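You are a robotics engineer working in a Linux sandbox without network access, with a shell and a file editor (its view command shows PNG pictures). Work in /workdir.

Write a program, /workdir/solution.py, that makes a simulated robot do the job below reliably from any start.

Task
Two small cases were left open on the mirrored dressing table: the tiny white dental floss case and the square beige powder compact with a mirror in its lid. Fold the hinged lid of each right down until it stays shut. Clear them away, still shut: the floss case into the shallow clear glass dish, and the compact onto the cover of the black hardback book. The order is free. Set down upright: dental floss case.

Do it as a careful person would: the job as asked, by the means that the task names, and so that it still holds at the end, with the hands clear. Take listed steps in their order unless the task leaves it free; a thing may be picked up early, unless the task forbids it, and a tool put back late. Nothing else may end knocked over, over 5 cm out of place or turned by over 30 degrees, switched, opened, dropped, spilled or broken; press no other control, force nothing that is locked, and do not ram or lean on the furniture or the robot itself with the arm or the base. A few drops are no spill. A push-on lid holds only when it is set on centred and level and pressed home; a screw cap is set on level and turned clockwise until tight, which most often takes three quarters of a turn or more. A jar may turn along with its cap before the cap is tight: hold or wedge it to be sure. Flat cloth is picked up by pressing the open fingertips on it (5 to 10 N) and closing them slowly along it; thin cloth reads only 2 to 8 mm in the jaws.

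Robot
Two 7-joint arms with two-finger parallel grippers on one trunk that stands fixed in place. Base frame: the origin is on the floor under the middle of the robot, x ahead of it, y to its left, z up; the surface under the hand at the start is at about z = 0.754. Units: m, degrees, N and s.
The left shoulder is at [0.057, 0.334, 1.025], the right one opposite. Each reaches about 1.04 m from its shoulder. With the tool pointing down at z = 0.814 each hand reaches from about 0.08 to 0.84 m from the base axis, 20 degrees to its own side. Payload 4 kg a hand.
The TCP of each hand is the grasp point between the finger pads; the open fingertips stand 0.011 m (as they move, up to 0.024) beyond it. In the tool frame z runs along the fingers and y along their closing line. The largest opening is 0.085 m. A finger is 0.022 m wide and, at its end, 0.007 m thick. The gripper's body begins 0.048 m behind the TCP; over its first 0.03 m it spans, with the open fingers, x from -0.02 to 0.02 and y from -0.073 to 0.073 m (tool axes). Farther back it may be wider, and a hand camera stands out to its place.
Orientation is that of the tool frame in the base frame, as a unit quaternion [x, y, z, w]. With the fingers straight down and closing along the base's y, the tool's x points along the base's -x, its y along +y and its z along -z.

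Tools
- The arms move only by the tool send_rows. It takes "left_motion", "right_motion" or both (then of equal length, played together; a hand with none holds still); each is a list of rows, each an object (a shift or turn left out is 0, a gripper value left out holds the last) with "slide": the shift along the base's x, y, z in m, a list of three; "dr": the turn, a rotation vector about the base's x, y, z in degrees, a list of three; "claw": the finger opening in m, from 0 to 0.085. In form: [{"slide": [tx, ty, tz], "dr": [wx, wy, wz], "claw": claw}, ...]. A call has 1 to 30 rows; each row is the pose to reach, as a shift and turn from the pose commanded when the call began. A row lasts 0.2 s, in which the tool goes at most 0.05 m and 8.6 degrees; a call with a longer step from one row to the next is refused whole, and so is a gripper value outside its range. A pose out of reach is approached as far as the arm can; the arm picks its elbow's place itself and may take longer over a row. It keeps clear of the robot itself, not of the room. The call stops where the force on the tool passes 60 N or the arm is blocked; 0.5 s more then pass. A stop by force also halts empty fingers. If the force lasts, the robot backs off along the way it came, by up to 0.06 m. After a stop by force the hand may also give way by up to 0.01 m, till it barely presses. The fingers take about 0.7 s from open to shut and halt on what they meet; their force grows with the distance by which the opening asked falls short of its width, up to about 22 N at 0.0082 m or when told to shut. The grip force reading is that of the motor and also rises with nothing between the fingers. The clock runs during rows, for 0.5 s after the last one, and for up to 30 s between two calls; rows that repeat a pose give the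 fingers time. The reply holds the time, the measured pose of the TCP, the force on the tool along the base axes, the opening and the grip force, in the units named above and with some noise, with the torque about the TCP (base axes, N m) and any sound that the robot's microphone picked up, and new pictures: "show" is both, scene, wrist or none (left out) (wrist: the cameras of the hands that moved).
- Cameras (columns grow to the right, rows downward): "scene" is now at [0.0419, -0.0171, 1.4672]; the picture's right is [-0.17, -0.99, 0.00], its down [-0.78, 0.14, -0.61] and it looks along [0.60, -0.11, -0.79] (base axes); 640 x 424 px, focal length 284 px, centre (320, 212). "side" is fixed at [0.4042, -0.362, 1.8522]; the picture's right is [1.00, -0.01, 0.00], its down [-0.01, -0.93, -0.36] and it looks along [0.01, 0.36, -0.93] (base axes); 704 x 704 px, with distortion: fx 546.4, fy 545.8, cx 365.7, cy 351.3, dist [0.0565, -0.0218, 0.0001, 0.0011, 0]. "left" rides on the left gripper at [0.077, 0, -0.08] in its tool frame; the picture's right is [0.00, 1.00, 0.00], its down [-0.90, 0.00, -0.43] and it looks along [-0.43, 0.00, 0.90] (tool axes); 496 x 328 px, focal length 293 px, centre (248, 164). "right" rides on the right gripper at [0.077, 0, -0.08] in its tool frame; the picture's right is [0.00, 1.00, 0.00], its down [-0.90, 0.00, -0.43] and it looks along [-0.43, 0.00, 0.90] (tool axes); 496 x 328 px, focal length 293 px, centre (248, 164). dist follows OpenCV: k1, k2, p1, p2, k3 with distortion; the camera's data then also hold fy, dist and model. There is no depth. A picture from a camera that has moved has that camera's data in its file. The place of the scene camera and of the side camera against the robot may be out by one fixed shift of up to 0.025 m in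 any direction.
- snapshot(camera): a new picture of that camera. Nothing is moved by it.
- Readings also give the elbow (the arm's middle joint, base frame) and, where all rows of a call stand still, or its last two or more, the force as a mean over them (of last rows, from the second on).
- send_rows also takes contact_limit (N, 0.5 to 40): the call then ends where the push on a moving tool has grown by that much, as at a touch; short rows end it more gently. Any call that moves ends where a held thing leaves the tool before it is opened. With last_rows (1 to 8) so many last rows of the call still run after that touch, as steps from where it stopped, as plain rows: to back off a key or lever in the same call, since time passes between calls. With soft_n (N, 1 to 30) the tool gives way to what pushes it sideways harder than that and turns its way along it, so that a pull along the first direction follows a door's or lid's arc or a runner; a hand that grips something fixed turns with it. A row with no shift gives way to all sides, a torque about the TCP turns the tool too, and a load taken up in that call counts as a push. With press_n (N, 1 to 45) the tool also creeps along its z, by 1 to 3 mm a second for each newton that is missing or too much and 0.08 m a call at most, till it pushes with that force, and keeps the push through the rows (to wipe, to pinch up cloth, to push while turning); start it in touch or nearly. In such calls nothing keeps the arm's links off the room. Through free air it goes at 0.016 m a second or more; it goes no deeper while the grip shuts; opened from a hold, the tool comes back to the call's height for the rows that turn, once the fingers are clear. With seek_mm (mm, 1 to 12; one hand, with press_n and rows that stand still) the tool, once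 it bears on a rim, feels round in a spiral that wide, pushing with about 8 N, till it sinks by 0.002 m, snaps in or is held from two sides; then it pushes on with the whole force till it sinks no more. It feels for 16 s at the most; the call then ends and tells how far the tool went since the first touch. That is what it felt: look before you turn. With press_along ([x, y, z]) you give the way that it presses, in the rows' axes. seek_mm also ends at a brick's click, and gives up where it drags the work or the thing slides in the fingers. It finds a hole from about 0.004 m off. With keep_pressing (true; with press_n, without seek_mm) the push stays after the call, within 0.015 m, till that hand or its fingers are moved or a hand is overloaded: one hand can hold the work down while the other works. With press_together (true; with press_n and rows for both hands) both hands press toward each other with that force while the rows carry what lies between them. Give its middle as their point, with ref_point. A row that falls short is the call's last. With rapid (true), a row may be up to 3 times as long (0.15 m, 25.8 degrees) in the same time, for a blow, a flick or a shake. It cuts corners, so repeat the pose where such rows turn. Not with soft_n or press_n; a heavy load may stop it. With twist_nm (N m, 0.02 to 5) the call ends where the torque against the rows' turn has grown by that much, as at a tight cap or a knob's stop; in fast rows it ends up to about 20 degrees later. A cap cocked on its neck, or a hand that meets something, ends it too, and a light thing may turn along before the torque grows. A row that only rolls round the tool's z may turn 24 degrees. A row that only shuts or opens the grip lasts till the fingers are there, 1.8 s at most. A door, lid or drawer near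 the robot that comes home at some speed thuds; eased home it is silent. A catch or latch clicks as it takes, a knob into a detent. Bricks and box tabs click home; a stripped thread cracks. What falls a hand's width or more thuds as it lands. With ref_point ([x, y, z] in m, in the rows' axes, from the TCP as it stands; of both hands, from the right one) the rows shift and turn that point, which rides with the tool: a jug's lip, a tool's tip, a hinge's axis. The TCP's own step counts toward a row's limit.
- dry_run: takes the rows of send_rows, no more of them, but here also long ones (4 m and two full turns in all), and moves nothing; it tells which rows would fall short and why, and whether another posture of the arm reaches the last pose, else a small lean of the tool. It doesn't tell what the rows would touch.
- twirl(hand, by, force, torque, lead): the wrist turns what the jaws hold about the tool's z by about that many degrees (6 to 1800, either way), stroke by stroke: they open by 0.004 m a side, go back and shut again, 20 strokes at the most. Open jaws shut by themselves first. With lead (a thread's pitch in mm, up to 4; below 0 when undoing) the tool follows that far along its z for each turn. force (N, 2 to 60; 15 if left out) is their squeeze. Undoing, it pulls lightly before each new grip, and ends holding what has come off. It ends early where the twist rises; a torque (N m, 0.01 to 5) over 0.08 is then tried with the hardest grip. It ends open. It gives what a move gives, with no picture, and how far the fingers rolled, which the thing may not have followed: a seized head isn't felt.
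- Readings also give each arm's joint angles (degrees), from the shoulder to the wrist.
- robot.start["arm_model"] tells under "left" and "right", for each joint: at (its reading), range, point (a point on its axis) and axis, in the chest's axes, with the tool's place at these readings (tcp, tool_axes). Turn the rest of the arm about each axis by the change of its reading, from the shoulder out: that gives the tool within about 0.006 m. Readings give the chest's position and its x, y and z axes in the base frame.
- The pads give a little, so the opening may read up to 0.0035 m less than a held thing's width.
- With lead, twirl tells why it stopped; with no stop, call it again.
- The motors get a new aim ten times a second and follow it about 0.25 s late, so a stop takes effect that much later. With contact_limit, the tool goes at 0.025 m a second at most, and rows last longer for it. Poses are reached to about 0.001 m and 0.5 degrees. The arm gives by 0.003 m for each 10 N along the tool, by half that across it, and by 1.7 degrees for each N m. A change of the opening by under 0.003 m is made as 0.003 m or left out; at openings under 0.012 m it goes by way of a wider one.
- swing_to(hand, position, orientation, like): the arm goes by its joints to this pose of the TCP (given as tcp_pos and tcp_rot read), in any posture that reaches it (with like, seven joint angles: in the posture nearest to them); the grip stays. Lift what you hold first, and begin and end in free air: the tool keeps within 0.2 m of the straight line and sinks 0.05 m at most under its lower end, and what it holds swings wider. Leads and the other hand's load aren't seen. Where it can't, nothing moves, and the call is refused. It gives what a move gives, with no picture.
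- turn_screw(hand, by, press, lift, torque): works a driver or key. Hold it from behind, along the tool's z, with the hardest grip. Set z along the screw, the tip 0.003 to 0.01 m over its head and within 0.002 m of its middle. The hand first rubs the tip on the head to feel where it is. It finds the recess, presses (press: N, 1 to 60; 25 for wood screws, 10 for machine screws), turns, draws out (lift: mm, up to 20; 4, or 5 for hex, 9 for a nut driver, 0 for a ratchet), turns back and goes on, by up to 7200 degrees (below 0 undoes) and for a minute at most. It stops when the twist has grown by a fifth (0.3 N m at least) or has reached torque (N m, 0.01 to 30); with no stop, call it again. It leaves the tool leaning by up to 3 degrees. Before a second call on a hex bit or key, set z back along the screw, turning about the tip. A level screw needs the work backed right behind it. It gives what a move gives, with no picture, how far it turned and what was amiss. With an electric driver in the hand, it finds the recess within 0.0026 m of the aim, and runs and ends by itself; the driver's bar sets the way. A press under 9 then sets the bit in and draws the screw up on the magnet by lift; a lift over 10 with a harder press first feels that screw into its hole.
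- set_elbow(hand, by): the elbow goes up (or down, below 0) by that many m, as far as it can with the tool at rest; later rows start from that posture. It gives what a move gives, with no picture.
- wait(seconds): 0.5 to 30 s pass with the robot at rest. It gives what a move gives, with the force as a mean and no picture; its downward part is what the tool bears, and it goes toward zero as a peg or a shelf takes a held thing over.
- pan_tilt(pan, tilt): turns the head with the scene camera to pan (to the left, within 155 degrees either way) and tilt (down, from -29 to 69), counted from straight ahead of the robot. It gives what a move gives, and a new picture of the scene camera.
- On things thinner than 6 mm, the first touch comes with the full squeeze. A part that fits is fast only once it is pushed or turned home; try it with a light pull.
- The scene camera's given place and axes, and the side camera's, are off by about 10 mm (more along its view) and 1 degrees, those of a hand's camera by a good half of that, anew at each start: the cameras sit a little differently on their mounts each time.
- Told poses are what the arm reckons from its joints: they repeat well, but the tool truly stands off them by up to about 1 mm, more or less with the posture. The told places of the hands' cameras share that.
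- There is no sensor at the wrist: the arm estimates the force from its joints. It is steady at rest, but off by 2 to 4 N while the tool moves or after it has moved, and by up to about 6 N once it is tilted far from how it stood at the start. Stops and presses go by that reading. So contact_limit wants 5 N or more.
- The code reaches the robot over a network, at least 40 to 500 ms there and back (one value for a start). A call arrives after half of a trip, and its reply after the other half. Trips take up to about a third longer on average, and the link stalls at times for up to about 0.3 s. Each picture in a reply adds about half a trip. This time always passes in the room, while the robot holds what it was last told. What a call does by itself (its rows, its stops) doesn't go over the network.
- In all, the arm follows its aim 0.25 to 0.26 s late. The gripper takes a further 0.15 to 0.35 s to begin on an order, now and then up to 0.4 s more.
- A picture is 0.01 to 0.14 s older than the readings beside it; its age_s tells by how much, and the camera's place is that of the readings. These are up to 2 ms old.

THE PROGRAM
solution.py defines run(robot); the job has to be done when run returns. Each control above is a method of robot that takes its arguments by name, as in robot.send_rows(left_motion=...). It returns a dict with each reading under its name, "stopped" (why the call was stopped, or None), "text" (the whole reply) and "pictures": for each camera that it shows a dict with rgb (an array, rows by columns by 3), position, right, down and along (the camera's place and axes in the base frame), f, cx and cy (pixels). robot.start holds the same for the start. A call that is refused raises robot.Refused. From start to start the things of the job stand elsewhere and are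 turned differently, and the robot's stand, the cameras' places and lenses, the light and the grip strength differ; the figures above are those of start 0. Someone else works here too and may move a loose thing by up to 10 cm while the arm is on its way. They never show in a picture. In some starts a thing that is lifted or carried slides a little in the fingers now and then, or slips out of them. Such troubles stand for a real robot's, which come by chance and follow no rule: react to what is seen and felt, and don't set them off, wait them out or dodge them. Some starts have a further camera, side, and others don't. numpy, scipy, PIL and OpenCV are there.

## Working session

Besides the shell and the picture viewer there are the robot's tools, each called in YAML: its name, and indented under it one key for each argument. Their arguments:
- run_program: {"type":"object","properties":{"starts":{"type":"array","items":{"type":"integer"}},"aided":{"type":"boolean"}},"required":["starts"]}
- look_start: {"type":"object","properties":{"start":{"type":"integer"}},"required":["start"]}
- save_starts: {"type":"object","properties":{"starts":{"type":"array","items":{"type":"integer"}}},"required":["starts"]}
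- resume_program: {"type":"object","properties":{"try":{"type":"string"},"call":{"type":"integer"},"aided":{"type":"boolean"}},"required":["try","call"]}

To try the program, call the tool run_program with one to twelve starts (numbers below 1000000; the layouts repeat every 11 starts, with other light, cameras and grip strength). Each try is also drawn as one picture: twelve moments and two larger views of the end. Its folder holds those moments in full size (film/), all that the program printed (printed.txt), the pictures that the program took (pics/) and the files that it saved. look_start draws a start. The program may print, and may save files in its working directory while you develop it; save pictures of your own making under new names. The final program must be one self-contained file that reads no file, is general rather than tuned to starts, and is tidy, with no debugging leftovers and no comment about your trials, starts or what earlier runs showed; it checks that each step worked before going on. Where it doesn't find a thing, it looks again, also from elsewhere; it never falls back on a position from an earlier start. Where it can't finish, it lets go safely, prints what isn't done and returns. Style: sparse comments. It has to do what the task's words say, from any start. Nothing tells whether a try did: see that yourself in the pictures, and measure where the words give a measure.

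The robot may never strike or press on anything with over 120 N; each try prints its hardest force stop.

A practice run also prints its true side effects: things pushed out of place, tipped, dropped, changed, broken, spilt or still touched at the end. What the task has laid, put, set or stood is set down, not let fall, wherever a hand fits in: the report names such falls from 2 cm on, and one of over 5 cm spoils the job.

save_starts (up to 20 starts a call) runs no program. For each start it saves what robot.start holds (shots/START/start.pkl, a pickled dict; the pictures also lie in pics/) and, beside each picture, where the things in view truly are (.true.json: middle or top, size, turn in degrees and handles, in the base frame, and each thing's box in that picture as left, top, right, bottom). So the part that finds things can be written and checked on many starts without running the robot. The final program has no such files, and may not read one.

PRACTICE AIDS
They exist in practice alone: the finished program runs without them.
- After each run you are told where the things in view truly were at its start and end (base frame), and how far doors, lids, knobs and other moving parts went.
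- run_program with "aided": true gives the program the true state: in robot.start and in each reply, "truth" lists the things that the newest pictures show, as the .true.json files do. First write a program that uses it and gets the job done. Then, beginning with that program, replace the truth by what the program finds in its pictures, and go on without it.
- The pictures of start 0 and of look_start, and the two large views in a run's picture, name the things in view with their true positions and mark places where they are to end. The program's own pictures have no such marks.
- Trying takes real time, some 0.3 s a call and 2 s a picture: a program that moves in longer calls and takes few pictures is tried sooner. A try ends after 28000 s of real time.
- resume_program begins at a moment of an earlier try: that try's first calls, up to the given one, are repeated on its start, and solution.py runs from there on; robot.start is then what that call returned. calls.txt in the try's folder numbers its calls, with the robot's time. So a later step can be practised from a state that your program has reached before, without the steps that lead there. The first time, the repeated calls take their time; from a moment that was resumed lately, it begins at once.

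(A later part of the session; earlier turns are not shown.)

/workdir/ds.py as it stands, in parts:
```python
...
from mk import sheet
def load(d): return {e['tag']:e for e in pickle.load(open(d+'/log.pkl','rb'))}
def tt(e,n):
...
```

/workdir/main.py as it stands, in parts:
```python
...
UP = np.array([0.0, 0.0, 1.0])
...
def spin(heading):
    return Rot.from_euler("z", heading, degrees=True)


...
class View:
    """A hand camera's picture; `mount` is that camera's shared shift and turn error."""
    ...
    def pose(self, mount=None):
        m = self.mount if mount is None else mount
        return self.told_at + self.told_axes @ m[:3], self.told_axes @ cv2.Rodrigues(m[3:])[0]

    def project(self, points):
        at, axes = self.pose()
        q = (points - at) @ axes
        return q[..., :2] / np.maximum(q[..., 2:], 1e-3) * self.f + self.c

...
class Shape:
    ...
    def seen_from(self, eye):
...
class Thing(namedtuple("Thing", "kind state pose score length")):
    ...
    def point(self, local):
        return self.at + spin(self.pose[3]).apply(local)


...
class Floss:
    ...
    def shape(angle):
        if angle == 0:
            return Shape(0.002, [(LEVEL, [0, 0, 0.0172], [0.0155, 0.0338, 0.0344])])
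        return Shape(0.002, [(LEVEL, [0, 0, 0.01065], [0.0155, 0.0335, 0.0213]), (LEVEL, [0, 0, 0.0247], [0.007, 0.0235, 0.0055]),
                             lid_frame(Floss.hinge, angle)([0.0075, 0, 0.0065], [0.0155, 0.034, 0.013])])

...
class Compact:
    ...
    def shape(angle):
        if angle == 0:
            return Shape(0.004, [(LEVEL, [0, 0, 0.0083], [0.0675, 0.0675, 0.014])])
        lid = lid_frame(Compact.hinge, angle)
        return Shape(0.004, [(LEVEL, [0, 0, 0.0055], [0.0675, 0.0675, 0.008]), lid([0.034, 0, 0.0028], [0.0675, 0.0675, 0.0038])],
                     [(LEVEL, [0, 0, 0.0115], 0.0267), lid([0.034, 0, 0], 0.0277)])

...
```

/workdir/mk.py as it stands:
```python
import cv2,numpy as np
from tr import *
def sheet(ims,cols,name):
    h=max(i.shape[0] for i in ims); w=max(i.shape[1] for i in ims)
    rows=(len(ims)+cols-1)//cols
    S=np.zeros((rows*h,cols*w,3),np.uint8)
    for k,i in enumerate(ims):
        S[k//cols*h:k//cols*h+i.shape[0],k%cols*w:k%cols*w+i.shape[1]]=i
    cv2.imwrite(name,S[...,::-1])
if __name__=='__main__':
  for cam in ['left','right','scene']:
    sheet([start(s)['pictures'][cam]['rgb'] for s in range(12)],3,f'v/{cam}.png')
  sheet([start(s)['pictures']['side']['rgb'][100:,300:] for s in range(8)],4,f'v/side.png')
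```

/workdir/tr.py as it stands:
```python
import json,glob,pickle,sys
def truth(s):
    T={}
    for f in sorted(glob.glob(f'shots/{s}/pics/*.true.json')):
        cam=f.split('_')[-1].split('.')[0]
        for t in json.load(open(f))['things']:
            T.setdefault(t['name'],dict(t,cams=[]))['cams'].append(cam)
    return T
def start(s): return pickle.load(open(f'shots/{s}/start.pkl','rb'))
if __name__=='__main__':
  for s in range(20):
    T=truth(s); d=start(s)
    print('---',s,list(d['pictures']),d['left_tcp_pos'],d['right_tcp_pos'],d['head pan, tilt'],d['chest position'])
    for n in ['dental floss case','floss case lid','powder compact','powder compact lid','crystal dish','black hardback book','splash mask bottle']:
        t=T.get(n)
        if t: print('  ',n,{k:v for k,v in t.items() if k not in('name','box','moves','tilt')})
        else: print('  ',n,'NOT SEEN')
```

```bash
cd /workdir && sed -n '22,125p' runs/011_start0/log.txt | cut -c1-210
```

```text
  52.6 FIND floss case [9, 10, 11] state=100 [0.4905, -0.1548, 0.7547] h=19.0 sc=0.51 ev=109 | true [0.491, -0.154, 0.767] h=19 tilt=0 z=[0.754, 0.781] lid=100.7
  52.6 >> fold_floss
  56.8   #19 send_ r 8 at [0.4674, -0.1628, 0.8265] F [-0.1, -0.4, -0.2] w 0.0484 j [131, 104, 26, 75]
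  59.0   #20 send_ r 6 at [0.4679, -0.1623, 0.8023] F [-0.9, -1.1, 1.6] w 0.0484 j [132, 113, 31, 68]
  60.2   #21 send_ r 1 at [0.4678, -0.1621, 0.8024] F [-1.0, -1.1, 1.8] w 0.0484 j [132, 113, 31, 68]
  60.2 CHECK floss case 12 True state=100 [0.4906, -0.1547, 0.7547] h=19.2 sc=0.53 ev=72 shift [0.1, 0.1, 0.0, 0.2] | true [0.491, -0.154, 0.767] h=19 tilt=0 z=[0.754, 0.781] lid=100.7
  62.4   #22 send_ r 2 at [0.4678, -0.1621, 0.8025] F [-1.2, -0.8, 2.4] w 0.0341 j [132, 113, 31, 68]
  67.1   #23 send_ r 18 at [0.4953, -0.1532, 0.8051] F [-2.3, -1.1, 2.2] w 0.0341 j [68, 37, 90, 150]
  68.9   #24 send_ r 2 at [0.4953, -0.1533, 0.8041] F [-0.6, -0.1, 2.0] w 0.0484 j [68, 37, 89, 150]
  71.7   #25 send_ r 9 at [0.4783, -0.1547, 0.9299] F [-0.2, -1.7, 1.9] w 0.0851 j [88, 30, 73, 131]
  74.3   #26 send_ r 7 at [0.506, -0.1706, 0.9296] F [-2.2, -1.4, -0.1] w 0.0851 j [80, 13, 74, 107]
  77.2   #27 send_ r 8 at [0.4908, -0.1432, 0.9297] F [-2.6, -1.0, -0.1] w 0.0851 j [94, 12, 57, 55]
  77.2 FIND floss case [13, 14, 15] state=50 [0.4924, -0.1549, 0.7551] h=19.4 sc=0.48 ev=85 | true [0.492, -0.155, 0.767] h=19 tilt=0 z=[0.754, 0.781] lid=48.5
  77.2 >> fold_floss
  83.8   #28 send_ r 18 at [0.4736, -0.1613, 0.8296] F [0.2, -0.5, 0.4] w 0.0484 j [132, 114, 21, 66]
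  86.2   #29 send_ r 6 at [0.474, -0.1611, 0.8047] F [0.7, -0.8, 0.1] w 0.0484 j [132, 122, 27, 59]
  87.4   #30 send_ r 1 at [0.4739, -0.1611, 0.8047] F [0.7, -0.8, 0.0] w 0.0484 j [132, 122, 27, 59]
  87.4 CHECK floss case 16 True state=50 [0.4906, -0.1558, 0.7551] h=19.3 sc=0.73 ev=136 shift [-1.8, -1.0, 0.0, -0.1] | true [0.492, -0.155, 0.767] h=19 tilt=0 z=[0.754, 0.781] lid=48.5
  90.1   #31 send_ r 2 at [0.4739, -0.1611, 0.8047] F [0.6, -0.8, 0.1] w 0.0341 j [132, 122, 27, 59]
  95.2   #32 send_ r 19 at [0.5029, -0.1513, 0.8029] F [-0.7, -2.7, 5.7] w 0.0341 j [64, 32, 91, 156] HEARD: thud
  97.1   #33 send_ r 2 at [0.5024, -0.1508, 0.8015] F [-0.4, -1.5, 1.4] w 0.0484 j [64, 32, 91, 156]
 100.0   #34 send_ r 9 at [0.4799, -0.1549, 0.9299] F [-0.8, 0.5, 0.5] w 0.0851 j [88, 26, 71, 135]
 102.7   #35 send_ r 7 at [0.5081, -0.1701, 0.9291] F [-1.9, -1.7, 0.2] w 0.0851 j [80, 8, 74, 111]
 105.5   #36 send_ r 8 at [0.4926, -0.143, 0.9297] F [0.0, -1.7, -1.3] w 0.0851 j [94, 8, 57, 59]
 105.5 FIND floss case [17, 18, 19] state=10 [0.4915, -0.1558, 0.7541] h=19.7 sc=0.48 ev=77 | true [0.49, -0.156, 0.767] h=20 tilt=0 z=[0.754, 0.781] lid=-0.0
 105.5 >> pick_up
 105.5 >> press_shut
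 108.9   #37 send_ r 6 at [0.4913, -0.1559, 0.8237] F [1.2, -1.4, 1.6] w 0.0 j [100, 21, 46, 69]
 110.1   #38 send_ r 1 at [0.4911, -0.1562, 0.8237] F [-1.2, -0.5, 1.8] w 0.0 j [100, 21, 45, 69]
 111.3   #39 send_ r 1 at [0.491, -0.1562, 0.8236] F [-1.2, -0.5, 1.8] w 0.0 j [100, 21, 45, 69]
 111.3 CHECK floss case 20 True state=10 [0.4898, -0.157, 0.7541] h=14.9 sc=0.41 ev=37 shift [-1.7, -1.2, 0.0, -4.8] | true [0.49, -0.156, 0.767] h=20 tilt=0 z=[0.754, 0.781] lid=-0.0
 115.0   #40 send_ r 11 at [0.4919, -0.1553, 0.8116] F [-1.5, -0.6, 2.4] w 0.0 j [100, 22, 44, 69] STOP: stopped in row 11 (right hand): the force on the tool changed by as much as was asked; the commanded pose
 117.0   #41 send_ r 4 at [0.4922, -0.1553, 0.8116] F [-0.2, -1.7, 1.0] w 0.0 j [100, 22, 43, 68] STOP: stopped in row 4 (right hand): the force on the tool changed by as much as was asked; the commanded pose n
 118.2   #42 send_ r 1 at [0.4907, -0.1554, 0.8362] F [-0.6, -2.3, -0.4] w 0.0 j [99, 20, 47, 70]
 120.0   #43 send_ r 4 at [0.4904, -0.1565, 0.8327] F [-0.2, -1.7, -0.5] w 0.0341 j [99, 20, 47, 70]
 122.5   #44 send_ r 7 at [0.4901, -0.1564, 0.8325] F [0.3, -3.1, 0.0] w 0.0341 j [99, 21, 47, 70]
 125.3   #45 send_ r 9 at [0.4906, -0.1561, 0.788] F [0.2, -1.3, 2.1] w 0.0341 j [101, 23, 41, 68]
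 126.5   #46 send_ r 1 at [0.4907, -0.1562, 0.7885] F [0.2, -1.3, 2.0] w 0.0341 j [101, 23, 41, 68]
 126.5 CHECK floss case 21 True state=10 [0.4912, -0.1556, 0.7535] h=19.7 sc=0.36 ev=46 shift [-0.4, 0.2, 0.0, 0.1] | true [0.49, -0.156, 0.767] h=20 tilt=0 z=[0.754, 0.781] lid=-0.0
 128.8   #47 send_ r 2 at [0.4907, -0.1562, 0.7884] F [0.3, -1.3, 2.0] w 0.0147 j [101, 23, 41, 68]
 128.8 >> carry
 133.5   #48 send_ r 18 at [0.5683, -0.4293, 0.8926] F [-0.6, 0.0, 0.6] w 0.0147 j [83, 25, 63, 131]
 134.7   #49 send_ r 1 at [0.5685, -0.4293, 0.8927] F [-0.6, -0.1, 0.7] w 0.0147 j [83, 25, 63, 131]
 134.7 CHECK glass dish 22 True state=0 [0.5696, -0.4282, 0.8012] h=0.0 sc=0.21 ev=26 shift [-0.3, 0.4, 0.0, 0.0] | true [0.57, -0.428, 0.816] h=104 tilt=0 z=[0.8, 0.831] lid=None
 134.7 >> set_down
 140.2   #50 send_ r 24 at [0.5689, -0.4294, 0.839] F [-0.9, 0.0, 0.4] w 0.0147 j [87, 28, 56, 129] STOP: stopped in row 21 (right hand): the force on the tool changed by as much as was asked; the commanded pos
 141.8   #51 send_ r 6 at [0.569, -0.4293, 0.839] F [-0.5, 0.3, 0.4] w 0.0147 j [87, 28, 56, 129] STOP: stopped in row 3 (right hand): the force on the tool changed by as much as was asked; the commanded pose n
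 143.8   #52 send_ r 2 at [0.5691, -0.4294, 0.839] F [-0.9, -1.6, -0.4] w 0.0343 j [87, 28, 56, 129]
 146.8   #53 send_ r 10 at [0.5581, -0.4282, 0.9664] F [-0.6, -0.6, 0.7] w 0.0851 j [72, 28, 83, 170]
 149.6   #54 send_ r 7 at [0.5858, -0.4437, 0.9654] F [-0.2, -2.2, 0.3] w 0.0851 j [48, 15, 100, 139]
 152.6   #55 send_ r 8 at [0.5702, -0.4165, 0.9663] F [-0.9, -0.2, -0.7] w 0.0851 j [77, 9, 71, 92]
 152.6 FIND floss case [23, 24, 25] state=0 [0.5681, -0.4302, 0.8053] h=50.7 sc=0.55 ev=59 | true [0.568, -0.429, 0.818] h=50 tilt=0 z=[0.805, 0.832] lid=-0.0
 155.3   #56 send_ r 3 at [0.5696, -0.4163, 1.0803] F [0.8, -1.5, 2.1] w 0.0851 j [60, 8, 90, 92]
 157.3   #57 send_ r 4 at [0.4493, -0.4162, 1.0799] F [0.5, -1.3, 1.3] w 0.0851 j [85, 1, 82, 99]
 159.9   #58 swing r 0 at [0.42, -0.2197, 1.0796] F [1.4, -1.5, -0.9] w 0.0851 j [89, 16, 83, 116]
 161.9   #59 send_ l 5 at [0.4627, 0.3495, 1.0538] F [-0.8, -0.3, 0.5] w 0.0851 j [88, 17, 80, 166]
 164.6   #60 send_ l 7 at [0.5568, 0.3254, 1.0635] F [0.6, -0.5, -0.1] w 0.0851 j [60, 14, 96, 124]
 167.4   #61 send_ l 8 at [0.5678, 0.2717, 1.0541] F [-0.6, 0.2, -0.2] w 0.0851 j [67, 13, 85, 69]
 170.1   #62 send_ l 7 at [0.6747, 0.3014, 1.0827] F [-0.1, 0.3, 0.0] w 0.0851 j [41, 29, 95, 116]
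 172.7   #63 send_ l 7 at [0.6405, 0.3615, 1.0819] F [0.7, 0.5, -0.4] w 0.0851 j [59, 27, 84, 157]
 172.7 FIND powder compact [26, 27, 28, 29, 30] state=100 [0.4568, 0.3541, 0.7999] h=155.5 sc=0.53 ev=178 | true [0.456, 0.354, 0.805] h=155 tilt=0 z=[0.8, 0.811] lid=100.0
 172.7 FIND black book [26, 27, 28, 29, 30] state=0 [0.7371, 0.34, 0.8867] h=-0.3 sc=0.46 ev=219 | true [0.736, 0.339, 0.878] h=-180 tilt=0 z=[0.872, 0.885] lid=None
 172.7 FIND bottle [26, 27, 28, 29, 30] state=0 [0.5863, 0.2811, 0.9474] h=0.0 sc=0.51 ev=20 | true [0.585, 0.28, 0.932] h=-150 tilt=0 z=[0.917, 0.947] lid=None
 177.5   #64 send_ l 3 at [0.665, 0.3333, 1.0999] F [-0.4, 0.8, 0.0] w 0.0851 j [38, 29, 99, 164]
 180.2   #65 send_ l 7 at [0.6743, 0.2758, 1.093] F [0.3, 1.3, -0.6] w 0.0851 j [38, 29, 97, 119]
 182.3   #66 send_ l 6 at [0.6996, 0.2794, 1.0985] F [0.2, -0.3, -0.4] w 0.0851 j [6, 29, 115, 112]
 182.3 FIND black book [31, 32, 33] state=0 [0.7338, 0.3384, 0.8902] h=0.1 sc=0.42 ev=249 | true [0.736, 0.339, 0.878] h=-180 tilt=0 z=[0.872, 0.885] lid=None
 187.4   #67 send_ l 8 at [0.4573, 0.3261, 1.0053] F [0.2, 0.1, 0.7] w 0.0851 j [97, 4, 68, 84]
 190.2   #68 send_ l 8 at [0.4681, 0.3664, 1.0062] F [-0.2, -0.2, 1.2] w 0.0851 j [79, 8, 89, 131]
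 192.9   #69 send_ l 7 at [0.428, 0.3544, 1.0056] F [0.4, 0.9, 0.0] w 0.0851 j [96, 20, 77, 163]
 192.9 FIND powder compact [34, 35, 36] state=100 [0.4569, 0.3538, 0.7997] h=155.8 sc=0.52 ev=336 | true [0.456, 0.354, 0.805] h=155 tilt=0 z=[0.8, 0.811] lid=100.0
 192.9 >> fold_compact
 198.9   #70 send_ l 12 at [0.5277, 0.3522, 0.914] F [0.0, 0.2, 0.8] w 0.0 j [92, 21, 60, 99]
 201.1   #71 send_ l 6 at [0.5269, 0.3525, 0.8889] F [0.6, 0.4, 1.4] w 0.0 j [95, 22, 57, 98]
 202.4   #72 send_ l 1 at [0.527, 0.3524, 0.8888] F [0.6, 0.3, 1.5] w 0.0 j [95, 22, 57, 98]
 202.4 CHECK powder compact 37 True state=100 [0.4567, 0.3539, 0.7997] h=155.5 sc=0.55 ev=332 shift [-0.2, 0.1, 0.0, -0.3] | true [0.456, 0.354, 0.805] h=155 tilt=0 z=[0.8, 0.811] lid=100.0
 208.4   #73 send_ l 24 at [0.4533, 0.385, 0.853] F [0.3, 0.0, 0.8] w 0.0 j [111, 23, 44, 100]
 213.0   #74 send_ l 19 at [0.4538, 0.3849, 0.8403] F [-0.9, -0.6, 1.2] w 0.0 j [112, 24, 42, 99] STOP: stopped in row 17 (left hand): the force on the tool changed by as much as was asked; the commanded pose n
 214.9   #75 send_ l 7 at [0.4538, 0.3848, 0.8403] F [-1.1, -0.6, 1.2] w 0.0 j [112, 24, 42, 99] STOP: stopped in row 5 (left hand): the force on the tool changed by as much as was asked; the commanded pose now
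 217.7   #76 send_ l 9 at [0.4579, 0.3258, 1.0047] F [-0.4, 0.5, -0.2] w 0.0847 j [97, 5, 68, 83]
 220.6   #77 send_ l 8 at [0.4687, 0.3667, 1.006] F [0.4, 0.0, 0.9] w 0.0847 j [80, 9, 88, 131]
 223.2   #78 send_ l 7 at [0.4282, 0.355, 1.0048] F [0.4, 0.0, 0.3] w 0.0847 j [96, 20, 77, 162]
 223.2 FIND powder compact [38, 39, 40] state=0 [0.4564, 0.3545, 0.8004] h=156.0 sc=0.54 ev=126 | true [0.456, 0.354, 0.805] h=156 tilt=0 z=[0.8, 0.811] lid=-0.0
 223.2 >> pick_up
 223.2 >> press_shut
 227.6   #79 send_ l 13 at [0.4557, 0.3543, 0.8525] F [-0.2, -0.5, 0.1] w 0.0 j [111, 24, 44, 94]
 228.7   #80 send_ l 1 at [0.4557, 0.3545, 0.8529] F [-0.2, -0.3, -0.1] w 0.0 j [111, 24, 44, 94]
 230.0   #81 send_ l 1 at [0.4557, 0.3545, 0.8528] F [-0.3, -0.3, -0.1] w 0.0 j [111, 24, 44, 94]
 230.0 CHECK powder compact 41 True state=0 [0.4563, 0.3544, 0.8004] h=156.0 sc=0.59 ev=105 shift [-0.1, -0.1, 0.0, 0.0] | true [0.456, 0.354, 0.805] h=156 tilt=0 z=[0.8, 0.811] lid=-0.0
 233.4   #82 send_ l 11 at [0.4564, 0.355, 0.8403] F [0.0, -0.4, 1.0] w 0.0 j [112, 25, 42, 93] STOP: stopped in row 11 (left hand): the force on the tool changed by as much as was asked; the commanded pose now
 235.3   #83 send_ l 4 at [0.4565, 0.355, 0.8403] F [0.2, 0.4, 1.3] w 0.0 j [112, 25, 42, 93] STOP: stopped in row 4 (left hand): the force on the tool changed by as much as was asked; the commanded pose now li
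 236.6   #84 send_ l 1 at [0.4566, 0.3554, 0.8656] F [-0.1, 0.3, -1.0] w 0.0 j [110, 23, 46, 95]
 238.7   #85 send_ l 5 at [0.4544, 0.3505, 0.8475] F [-0.4, -0.2, -0.5] w 0.0851 j [119, 38, 38, 73]
 241.5   #86 send_ l 9 at [0.4546, 0.35, 0.847] F [0.0, 0.4, -0.4] w 0.0851 j [118, 38, 38, 73]
 243.7   #87 send_ l 6 at [0.4541, 0.351, 0.8206] F [-0.5, -0.1, -0.4] w 0.0851 j [120, 42, 33, 69]
 245.1   #88 send_ l 1 at [0.4544, 0.3511, 0.8211] F [-0.4, -0.1, -0.5] w 0.0851 j [120, 42, 33, 69]
 245.1 CHECK powder compact 42 True state=0 [0.4563, 0.355, 0.8] h=156.1 sc=0.65 ev=144 shift [-0.1, 0.5, 0.0, 0.2] | true [0.456, 0.354, 0.805] h=156 tilt=0 z=[0.8, 0.811] lid=-0.0
 247.7   #89 send_ l 2 at [0.4546, 0.3509, 0.821] F [-0.5, -0.2, -0.6] w 0.0724 j [120, 42, 33, 68]
 249.5   #90 send_ l 2 at [0.4546, 0.3509, 0.821] F [-0.6, 0.0, -0.7] w 0.0851 j [120, 42, 33, 68]
 249.5 !! pick_up it was not gripped
 251.6   #91 send_ l 5 at [0.4543, 0.3504, 0.9945] F [0.5, 1.0, -1.8] w 0.0851 j [105, 23, 61, 91]
 253.8   #92 send_ l 6 at [0.4568, 0.3263, 1.0057] F [0.6, 1.8, -0.5] w 0.0851 j [97, 0, 67, 88]
 256.6   #93 send_ l 8 at [0.4676, 0.3662, 1.0061] F [0.5, -0.6, 0.5] w 0.0851 j [80, 2, 87, 138]
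 259.2   #94 send_ l 7 at [0.4273, 0.3548, 1.0053] F [-0.7, -0.3, -0.1] w 0.0851 j [96, 13, 75, 170]
```

```bash
cd /workdir && grep -v '  #' runs/011_start9/log.txt | cut -c1-210 | head -70
```

```text
  22.9 FIND floss case [0, 1, 2, 3, 4, 5] state=100 [0.4926, -0.2862, 0.7535] h=3.9 sc=0.49 ev=106 | true [0.494, -0.285, 0.767] h=4 tilt=0 z=[0.754, 0.781] lid=100.7
  22.9 FIND glass dish [0, 1, 2, 3, 4, 5] state=0 [0.4938, -0.5205, 0.8017] h=0.0 sc=0.31 ev=45 | true [0.496, -0.521, 0.816] h=1 tilt=0 z=[0.8, 0.831] lid=None
  37.1 FIND glass dish [6, 7, 8] state=0 [0.4943, -0.5215, 0.7981] h=0.0 sc=0.27 ev=69 | true [0.496, -0.521, 0.816] h=1 tilt=0 z=[0.8, 0.831] lid=None
  46.4 FIND floss case [9, 10, 11] state=100 [0.4926, -0.2859, 0.7527] h=3.4 sc=0.58 ev=113 | true [0.494, -0.285, 0.767] h=4 tilt=0 z=[0.754, 0.781] lid=100.7
  46.4 >> fold_floss
  52.9 CHECK floss case 12 False state=100 [0.498, -0.2907, 0.7527] h=-0.9 sc=0.16 ev=2 shift [5.5, -4.8, 0.0, -4.3] | true [0.497, -0.351, 0.767] h=-33 tilt=0 z=[0.754, 0.781] lid=101.6
  52.9 !! fold_floss it is no longer where it was
  61.8 FIND floss case [13, 14, 15] state=100 [0.4952, -0.3511, 0.7536] h=-33.1 sc=0.55 ev=117 | true [0.497, -0.351, 0.767] h=-33 tilt=0 z=[0.754, 0.781] lid=101.6
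  69.0 FIND floss case [16, 17, 18] state=100 [0.4953, -0.3518, 0.7539] h=-33.8 sc=0.59 ev=123 | true [0.497, -0.351, 0.767] h=-33 tilt=0 z=[0.754, 0.781] lid=101.6
  69.0 >> fold_floss
  75.5 CHECK floss case 19 True state=100 [0.4958, -0.3516, 0.7539] h=-33.3 sc=0.42 ev=50 shift [0.6, 0.3, 0.0, 0.5] | true [0.497, -0.351, 0.767] h=-33 tilt=0 z=[0.754, 0.781] lid=101.6
  92.5 FIND floss case [20, 21, 22] state=50 [0.4955, -0.3487, 0.7527] h=-33.5 sc=0.60 ev=102 | true [0.497, -0.348, 0.767] h=-33 tilt=0 z=[0.754, 0.781] lid=52.5
  92.5 >> fold_floss
  99.7 CHECK floss case 23 True state=50 [0.4965, -0.3489, 0.7527] h=-33.0 sc=0.39 ev=56 shift [1.0, -0.2, 0.0, 0.5] | true [0.497, -0.348, 0.767] h=-33 tilt=0 z=[0.754, 0.781] lid=52.5
 116.0 FIND floss case [24, 25, 26] state=10 [0.4927, -0.3436, 0.7501] h=147.2 sc=0.43 ev=67 | true [0.496, -0.344, 0.767] h=-34 tilt=0 z=[0.754, 0.781] lid=-0.0
 116.0 >> pick_up
 116.0 >> press_shut
 121.3 CHECK floss case 27 True state=10 [0.494, -0.3442, 0.7501] h=145.8 sc=0.33 ev=25 shift [1.3, -0.6, 0.0, -1.4] | true [0.496, -0.344, 0.767] h=-34 tilt=0 z=[0.754, 0.781] lid=-0.0
 134.0 CHECK floss case 28 True state=10 [0.495, -0.3427, 0.7538] h=144.6 sc=0.29 ev=32 shift [2.3, 0.9, 0.0, -2.6] | true [0.496, -0.344, 0.767] h=-34 tilt=0 z=[0.754, 0.781] lid=-0.0
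 135.9 >> carry
 141.1 CHECK glass dish 29 True state=0 [0.4951, -0.5217, 0.7981] h=0.0 sc=0.33 ev=77 shift [0.8, -0.2, 0.0, 0.0] | true [0.496, -0.521, 0.816] h=1 tilt=0 z=[0.8, 0.831] lid=None
 141.1 >> set_down
 156.6 FIND floss case [30, 31, 32] state=10 [0.4932, -0.5196, 0.8009] h=50.4 sc=0.46 ev=72 | true [0.493, -0.521, 0.818] h=50 tilt=0 z=[0.805, 0.832] lid=-0.0
 156.6 >> pick_up
 156.6 >> press_shut
 162.3 CHECK floss case 33 True state=10 [0.4943, -0.5221, 0.8009] h=46.2 sc=0.41 ev=33 shift [1.0, -2.5, 0.0, -4.2] | true [0.493, -0.521, 0.818] h=50 tilt=0 z=[0.805, 0.832] lid=-0.0
 174.6 CHECK floss case 34 False state=10 [0.5005, -0.5262, 0.8047] h=50.7 sc=0.34 ev=43 shift [7.2, -6.6, 0.0, 0.3] | true [0.493, -0.52, 0.818] h=50 tilt=0 z=[0.805, 0.832] lid=-0.0
 174.6 !! pick_up it is no longer where it was
 183.2 FIND floss case [35, 36, 37] state=10 [0.4936, -0.5195, 0.8004] h=50.4 sc=0.44 ev=68 | true [0.493, -0.52, 0.818] h=50 tilt=0 z=[0.805, 0.832] lid=-0.0
 183.2 >> pick_up
 183.2 >> press_shut
 188.9 CHECK floss case 38 True state=10 [0.4945, -0.5215, 0.8004] h=46.5 sc=0.43 ev=36 shift [0.9, -2.0, 0.0, -3.9] | true [0.493, -0.52, 0.818] h=50 tilt=0 z=[0.805, 0.832] lid=-0.0
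 201.1 CHECK floss case 39 False state=10 [0.5009, -0.5257, 0.8047] h=50.4 sc=0.32 ev=38 shift [7.3, -6.2, 0.0, 0.1] | true [0.494, -0.52, 0.818] h=50 tilt=0 z=[0.805, 0.832] lid=-0.0
 201.1 !! pick_up it is no longer where it was
 209.7 FIND floss case [40, 41, 42] state=10 [0.4938, -0.5193, 0.8009] h=50.5 sc=0.43 ev=67 | true [0.494, -0.52, 0.818] h=50 tilt=0 z=[0.805, 0.832] lid=-0.0
 209.7 >> pick_up
 209.7 >> press_shut
 215.2 CHECK floss case 43 True state=10 [0.4944, -0.5211, 0.8009] h=45.0 sc=0.37 ev=27 shift [0.5, -1.8, 0.0, -5.5] | true [0.494, -0.52, 0.818] h=50 tilt=0 z=[0.805, 0.832] lid=-0.0
 227.5 CHECK floss case 44 True state=10 [0.4935, -0.5179, 0.8048] h=47.6 sc=0.27 ev=23 shift [-0.3, 1.3, 0.0, -2.9] | true [0.494, -0.52, 0.818] h=50 tilt=0 z=[0.805, 0.832] lid=-0.0
 229.4 >> carry
 232.2 CHECK glass dish 45 True state=0 [0.4954, -0.5216, 0.7981] h=0.0 sc=0.33 ev=79 shift [1.1, -0.0, 0.0, 0.0] | true [0.496, -0.521, 0.816] h=1 tilt=0 z=[0.8, 0.831] lid=None
 232.2 >> set_down
 247.6 FIND floss case [46, 47, 48] state=10 [0.4953, -0.5223, 0.8002] h=50.3 sc=0.43 ev=66 | true [0.495, -0.523, 0.818] h=50 tilt=0 z=[0.805, 0.832] lid=-0.0
 247.6 >> pick_up
 247.6 >> press_shut
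 253.1 CHECK floss case 49 True state=10 [0.4965, -0.5244, 0.8002] h=52.0 sc=0.48 ev=41 shift [1.1, -2.1, 0.0, 1.7] | true [0.495, -0.523, 0.818] h=50 tilt=0 z=[0.805, 0.832] lid=-0.0
 265.4 CHECK floss case 50 True state=10 [0.4948, -0.5209, 0.8047] h=49.3 sc=0.25 ev=21 shift [-0.5, 1.4, 0.0, -1.0] | true [0.496, -0.523, 0.818] h=50 tilt=0 z=[0.805, 0.832] lid=-0.0
 267.4 >> carry
 270.1 CHECK glass dish 51 True state=0 [0.4952, -0.5219, 0.7981] h=0.0 sc=0.32 ev=75 shift [0.8, -0.4, 0.0, 0.0] | true [0.496, -0.521, 0.816] h=1 tilt=0 z=[0.8, 0.831] lid=None
 270.1 >> set_down
 285.5 FIND floss case [52, 53, 54] state=10 [0.4947, -0.5213, 0.8003] h=50.4 sc=0.46 ev=74 | true [0.495, -0.522, 0.818] h=50 tilt=0 z=[0.805, 0.832] lid=0.2
 285.5 >> pick_up
 285.5 >> press_shut
 291.0 CHECK floss case 55 True state=10 [0.496, -0.5239, 0.8003] h=46.9 sc=0.39 ev=30 shift [1.2, -2.7, 0.0, -3.5] | true [0.495, -0.522, 0.818] h=50 tilt=0 z=[0.805, 0.832] lid=0.2
 303.4 CHECK floss case 56 True state=10 [0.4948, -0.5198, 0.8048] h=48.1 sc=0.30 ev=30 shift [0.0, 1.5, 0.0, -2.3] | true [0.495, -0.522, 0.818] h=50 tilt=0 z=[0.805, 0.832] lid=-0.0
 305.1 >> carry
 307.9 CHECK glass dish 57 True state=0 [0.4957, -0.5221, 0.7981] h=0.0 sc=0.33 ev=78 shift [1.4, -0.6, 0.0, 0.0] | true [0.496, -0.521, 0.816] h=1 tilt=0 z=[0.8, 0.831] lid=None
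 307.9 >> set_down
 323.1 FIND floss case [58, 59, 60] state=10 [0.4942, -0.5221, 0.8008] h=50.4 sc=0.46 ev=73 | true [0.494, -0.523, 0.818] h=50 tilt=0 z=[0.805, 0.832] lid=-0.0
 323.1 >> pick_up
 323.1 >> press_shut
 328.6 CHECK floss case 61 True state=10 [0.4952, -0.5248, 0.8008] h=47.2 sc=0.37 ev=27 shift [1.0, -2.7, 0.0, -3.2] | true [0.494, -0.523, 0.818] h=50 tilt=0 z=[0.805, 0.832] lid=-0.0
 340.8 CHECK floss case 62 False state=10 [0.5003, -0.5277, 0.8047] h=50.8 sc=0.32 ev=36 shift [6.1, -5.6, 0.0, 0.4] | true [0.494, -0.523, 0.818] h=50 tilt=0 z=[0.805, 0.832] lid=-0.0
 340.8 !! pick_up it is no longer where it was
 349.4 FIND floss case [63, 64, 65] state=10 [0.4947, -0.5221, 0.8008] h=50.5 sc=0.45 ev=70 | true [0.494, -0.523, 0.818] h=50 tilt=0 z=[0.805, 0.832] lid=-0.0
 349.4 >> pick_up
 349.4 >> press_shut
 354.9 CHECK floss case 66 True state=10 [0.4954, -0.5242, 0.8008] h=48.0 sc=0.38 ev=29 shift [0.7, -2.1, 0.0, -2.5] | true [0.494, -0.523, 0.818] h=50 tilt=0 z=[0.805, 0.832] lid=-0.0
 367.2 CHECK floss case 67 False state=10 [0.5024, -0.5287, 0.8047] h=50.7 sc=0.34 ev=42 shift [7.7, -6.6, 0.0, 0.3] | true [0.495, -0.523, 0.818] h=50 tilt=0 z=[0.805, 0.832] lid=-0.0
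 367.2 !! pick_up it is no longer where it was
```

```bash
cd /workdir && sed -n '126,175p' runs/011_start0/log.txt | cut -c1-190; cat > lg.py <<'E'
import pickle,numpy as np,cv2,sys,glob
from main import *
from mk import sheet
def L(d): return pickle.load(open(glob.glob(f'runs/{d}')[0]+'/log.pkl','rb'))
def V(e): return View(e['pic'],e['mount'],e['screens'])
def crop(v,at,half=48,sc=5,thing=None,label=''):
    uv=v.project(np.array(at)); o=np.clip(np.round(uv).astype(int)-half,-190,600)
    pad=cv2.copyMakeBorder(v.rgb,200,500,200,500,0)
    im=cv2.resize(pad[o[1]+200:o[1]+200+2*half,o[0]+200:o[0]+200+2*half],None,fx=sc,fy=sc,interpolation=cv2.INTER_CUBIC)
    if thing:
        S=thing.kind.shape(thing.state); T=spin(thing.pose[3]); seen=S.seen_from(T.inv().apply(v.pose()[0]-thing.at))
        for q in v.project(thing.point(S.points[seen])):
            cv2.circle(im,tuple(np.round(((q-o+.5)*sc-.5)*8).astype(int)),8,(255,0,0),-1,cv2.LINE_AA,3)
    cv2.putText(im,label,(2,14),0,.5,(255,255,0),1)
    return im
if __name__=='__main__':
    d=sys.argv[1]; E=L(d); ims=[]
    for i in [int(a) for a in sys.argv[2].split(',')]:
        if len(sys.argv)>3: ims.append(crop(V(E[i]),np.array(E[i]['truth'][sys.argv[3]]['centre'])+UP*.005,int(sys.argv[4]),240/int(sys.argv[4]),label=str(i)))
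        else:
            im=E[i]['pic']['rgb'].copy(); cv2.putText(im,str(i),(2,14),0,.5,(255,255,0),1); ims.append(im)
    sheet(ims,min(4,len(ims)),'v/a.png')
E
python3 lg.py 011_start9 20,21,22,23,24,25,26,27,28,30,31,32 'dental floss case' 48
```

```text
 259.2 FIND powder compact [43, 44, 45] state=0 [0.4584, 0.3536, 0.7999] h=156.0 sc=0.59 ev=132 | true [0.458, 0.353, 0.805] h=156 tilt=0 z=[0.8, 0.811] lid=0.0
 259.2 >> pick_up
 259.2 >> press_shut
 263.8   #95 send_ l 13 at [0.4577, 0.3533, 0.8524] F [0.4, -0.2, 0.7] w 0.0 j [111, 17, 42, 101]
 265.1   #96 send_ l 1 at [0.4582, 0.3536, 0.8523] F [0.1, -0.6, -0.4] w 0.0 j [111, 17, 42, 101]
 266.3   #97 send_ l 1 at [0.4582, 0.3536, 0.8523] F [0.2, -0.6, -0.3] w 0.0 j [111, 17, 42, 101]
 266.3 CHECK powder compact 46 True state=0 [0.4583, 0.3542, 0.7999] h=155.7 sc=0.61 ev=109 shift [-0.1, 0.5, 0.0, -0.2] | true [0.458, 0.353, 0.805] h=156 tilt=0 z=[0.8, 0.811] lid=0.0
 269.7   #98 send_ l 11 at [0.4579, 0.3538, 0.8404] F [-0.6, -0.7, 1.0] w 0.0 j [112, 18, 40, 100] STOP: stopped in row 10 (left hand): the force on the tool changed by as much as was asked;
 271.6   #99 send_ l 5 at [0.458, 0.3537, 0.8404] F [-0.6, -0.6, 0.7] w 0.0 j [112, 18, 40, 100] STOP: stopped in row 4 (left hand): the force on the tool changed by as much as was asked; th
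 272.7   #100 send_ l 1 at [0.4579, 0.3539, 0.8657] F [0.3, 1.1, -1.1] w 0.0 j [110, 16, 44, 102]
 274.8   #101 send_ l 5 at [0.457, 0.3496, 0.8479] F [0.4, 0.8, -0.8] w 0.0851 j [118, 30, 35, 80]
 277.7   #102 send_ l 9 at [0.4569, 0.3495, 0.8473] F [0.3, 0.2, 0.1] w 0.0851 j [118, 31, 36, 80]
 279.9   #103 send_ l 6 at [0.4569, 0.3498, 0.8214] F [-0.8, 1.1, 0.1] w 0.0851 j [120, 34, 31, 76]
 281.1   #104 send_ l 1 at [0.4568, 0.3498, 0.8214] F [-0.7, 1.1, 0.0] w 0.0851 j [120, 34, 31, 76]
 281.1 CHECK powder compact 47 True state=0 [0.4585, 0.3544, 0.8001] h=156.0 sc=0.63 ev=138 shift [0.1, 0.7, 0.0, 0.0] | true [0.458, 0.353, 0.805] h=156 tilt=0 z=[0.8, 0.811] lid=-0.0
 283.7   #105 send_ l 2 at [0.4569, 0.3498, 0.8216] F [-1.2, 1.4, 2.6] w 0.0724 j [120, 34, 31, 76]
 285.6   #106 send_ l 2 at [0.4569, 0.35, 0.8205] F [-0.8, 1.1, 0.3] w 0.0851 j [120, 34, 31, 76]
 285.6 !! pick_up it was not gripped
 287.6   #107 send_ l 5 at [0.4563, 0.3497, 0.9944] F [0.2, 0.6, -0.1] w 0.0851 j [105, 20, 61, 94]
 289.8   #108 send_ l 6 at [0.4596, 0.3253, 1.0047] F [-0.1, 1.3, 0.1] w 0.0851 j [97, -4, 68, 91]
 292.7   #109 send_ l 8 at [0.471, 0.3655, 1.0055] F [0.5, 0.3, 1.4] w 0.0851 j [80, -4, 88, 143]
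 295.4   #110 send_ l 7 at [0.4295, 0.3535, 1.0051] F [1.1, 0.3, 0.4] w 0.0851 j [96, 8, 74, 175]
 295.4 FIND powder compact [48, 49, 50] state=0 [0.4608, 0.3527, 0.7997] h=156.3 sc=0.56 ev=123 | true [0.46, 0.352, 0.805] h=156 tilt=0 z=[0.8, 0.811] lid=-0.0
 295.4 >> pick_up
 295.4 >> press_shut
 299.9   #111 send_ l 13 at [0.4613, 0.3523, 0.8519] F [0.7, 0.1, 0.0] w 0.0 j [111, 9, 42, 108]
 301.1   #112 send_ l 1 at [0.4611, 0.3527, 0.8519] F [0.5, 0.4, 0.2] w 0.0 j [111, 9, 41, 108]
 302.3   #113 send_ l 1 at [0.461, 0.3527, 0.8518] F [0.4, 0.4, 0.2] w 0.0 j [111, 9, 41, 108]
 302.3 CHECK powder compact 51 True state=0 [0.4616, 0.3543, 0.7997] h=155.6 sc=0.62 ev=112 shift [0.7, 1.6, 0.0, -0.7] | true [0.46, 0.352, 0.805] h=156 tilt=0 z=[0.8, 0.811] lid=-0.0
 305.7   #114 send_ l 11 at [0.4614, 0.3529, 0.8403] F [-0.5, 0.1, 1.4] w 0.0 j [112, 10, 40, 108] STOP: stopped in row 11 (left hand): the force on the tool changed by as much as was asked;
 307.6   #115 send_ l 5 at [0.4612, 0.3529, 0.8403] F [-0.4, -0.1, 1.5] w 0.0 j [112, 10, 40, 108] STOP: stopped in row 5 (left hand): the force on the tool changed by as much as was asked; 
 309.0   #116 send_ l 1 at [0.4603, 0.3524, 0.8653] F [-0.6, -0.7, -1.6] w 0.0 j [110, 9, 44, 108]
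 311.0   #117 send_ l 5 at [0.4588, 0.3481, 0.8483] F [-0.2, -0.6, -0.1] w 0.0851 j [118, 23, 34, 87]
 313.9   #118 send_ l 9 at [0.4584, 0.3479, 0.8479] F [-0.2, 0.7, -0.5] w 0.0851 j [118, 23, 34, 87]
 316.1   #119 send_ l 6 at [0.459, 0.3487, 0.8209] F [-0.5, 1.2, 0.3] w 0.0851 j [119, 25, 29, 84]
 317.3   #120 send_ l 1 at [0.459, 0.3487, 0.8212] F [-0.6, 1.2, 0.5] w 0.0851 j [119, 25, 29, 84]
 317.3 CHECK powder compact 52 True state=0 [0.4614, 0.3537, 0.8] h=155.6 sc=0.65 ev=142 shift [0.6, 1.0, 0.0, -0.7] | true [0.46, 0.352, 0.805] h=156 tilt=0 z=[0.8, 0.811] lid=-0.0
 319.9   #121 send_ l 2 at [0.459, 0.3487, 0.8216] F [-0.3, 1.2, 0.3] w 0.0728 j [119, 24, 29, 84]
 321.6   #122 send_ l 2 at [0.459, 0.3487, 0.8216] F [-0.5, 1.2, 0.4] w 0.0851 j [119, 24, 29, 84]
 321.6 !! pick_up it was not gripped
 324.4   #123 send_ l 5 at [0.4599, 0.3492, 0.9947] F [-0.5, 0.2, -0.5] w 0.0851 j [104, 17, 60, 97]
 327.3   #124 send_ l 6 at [0.4612, 0.3236, 1.0046] F [-0.9, 0.5, -0.1] w 0.0851 j [97, -7, 68, 94]
 330.2   #125 send_ l 8 at [0.4726, 0.3641, 1.0056] F [0.3, -0.5, 0.8] w 0.0851 j [80, -9, 88, 148]
 333.0   #126 send_ l 7 at [0.4319, 0.3518, 1.0044] F [0.5, 0.7, 1.0] w 0.0851 j [96, 7, 74, 176]
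 333.0 FIND powder compact [53, 54, 55] state=10 [0.4628, 0.3519, 0.7925] h=-24.2 sc=0.49 ev=170 | true [0.462, 0.352, 0.805] h=156 tilt=0 z=[0.8, 0.811] lid=0.0
 333.0 >> pick_up
 333.0 >> press_shut
 337.4   #127 send_ l 13 at [0.4626, 0.3513, 0.8442] F [0.3, 0.3, -0.1] w 0.0 j [111, 9, 41, 109]
 338.6   #128 send_ l 1 at [0.4625, 0.3514, 0.8441] F [0.2, 0.1, 0.1] w 0.0 j [111, 9, 41, 109]
 339.8   #129 send_ l 1 at [0.4625, 0.3514, 0.844] F [0.2, 0.1, 0.0] w 0.0 j [111, 9, 41, 109]
```

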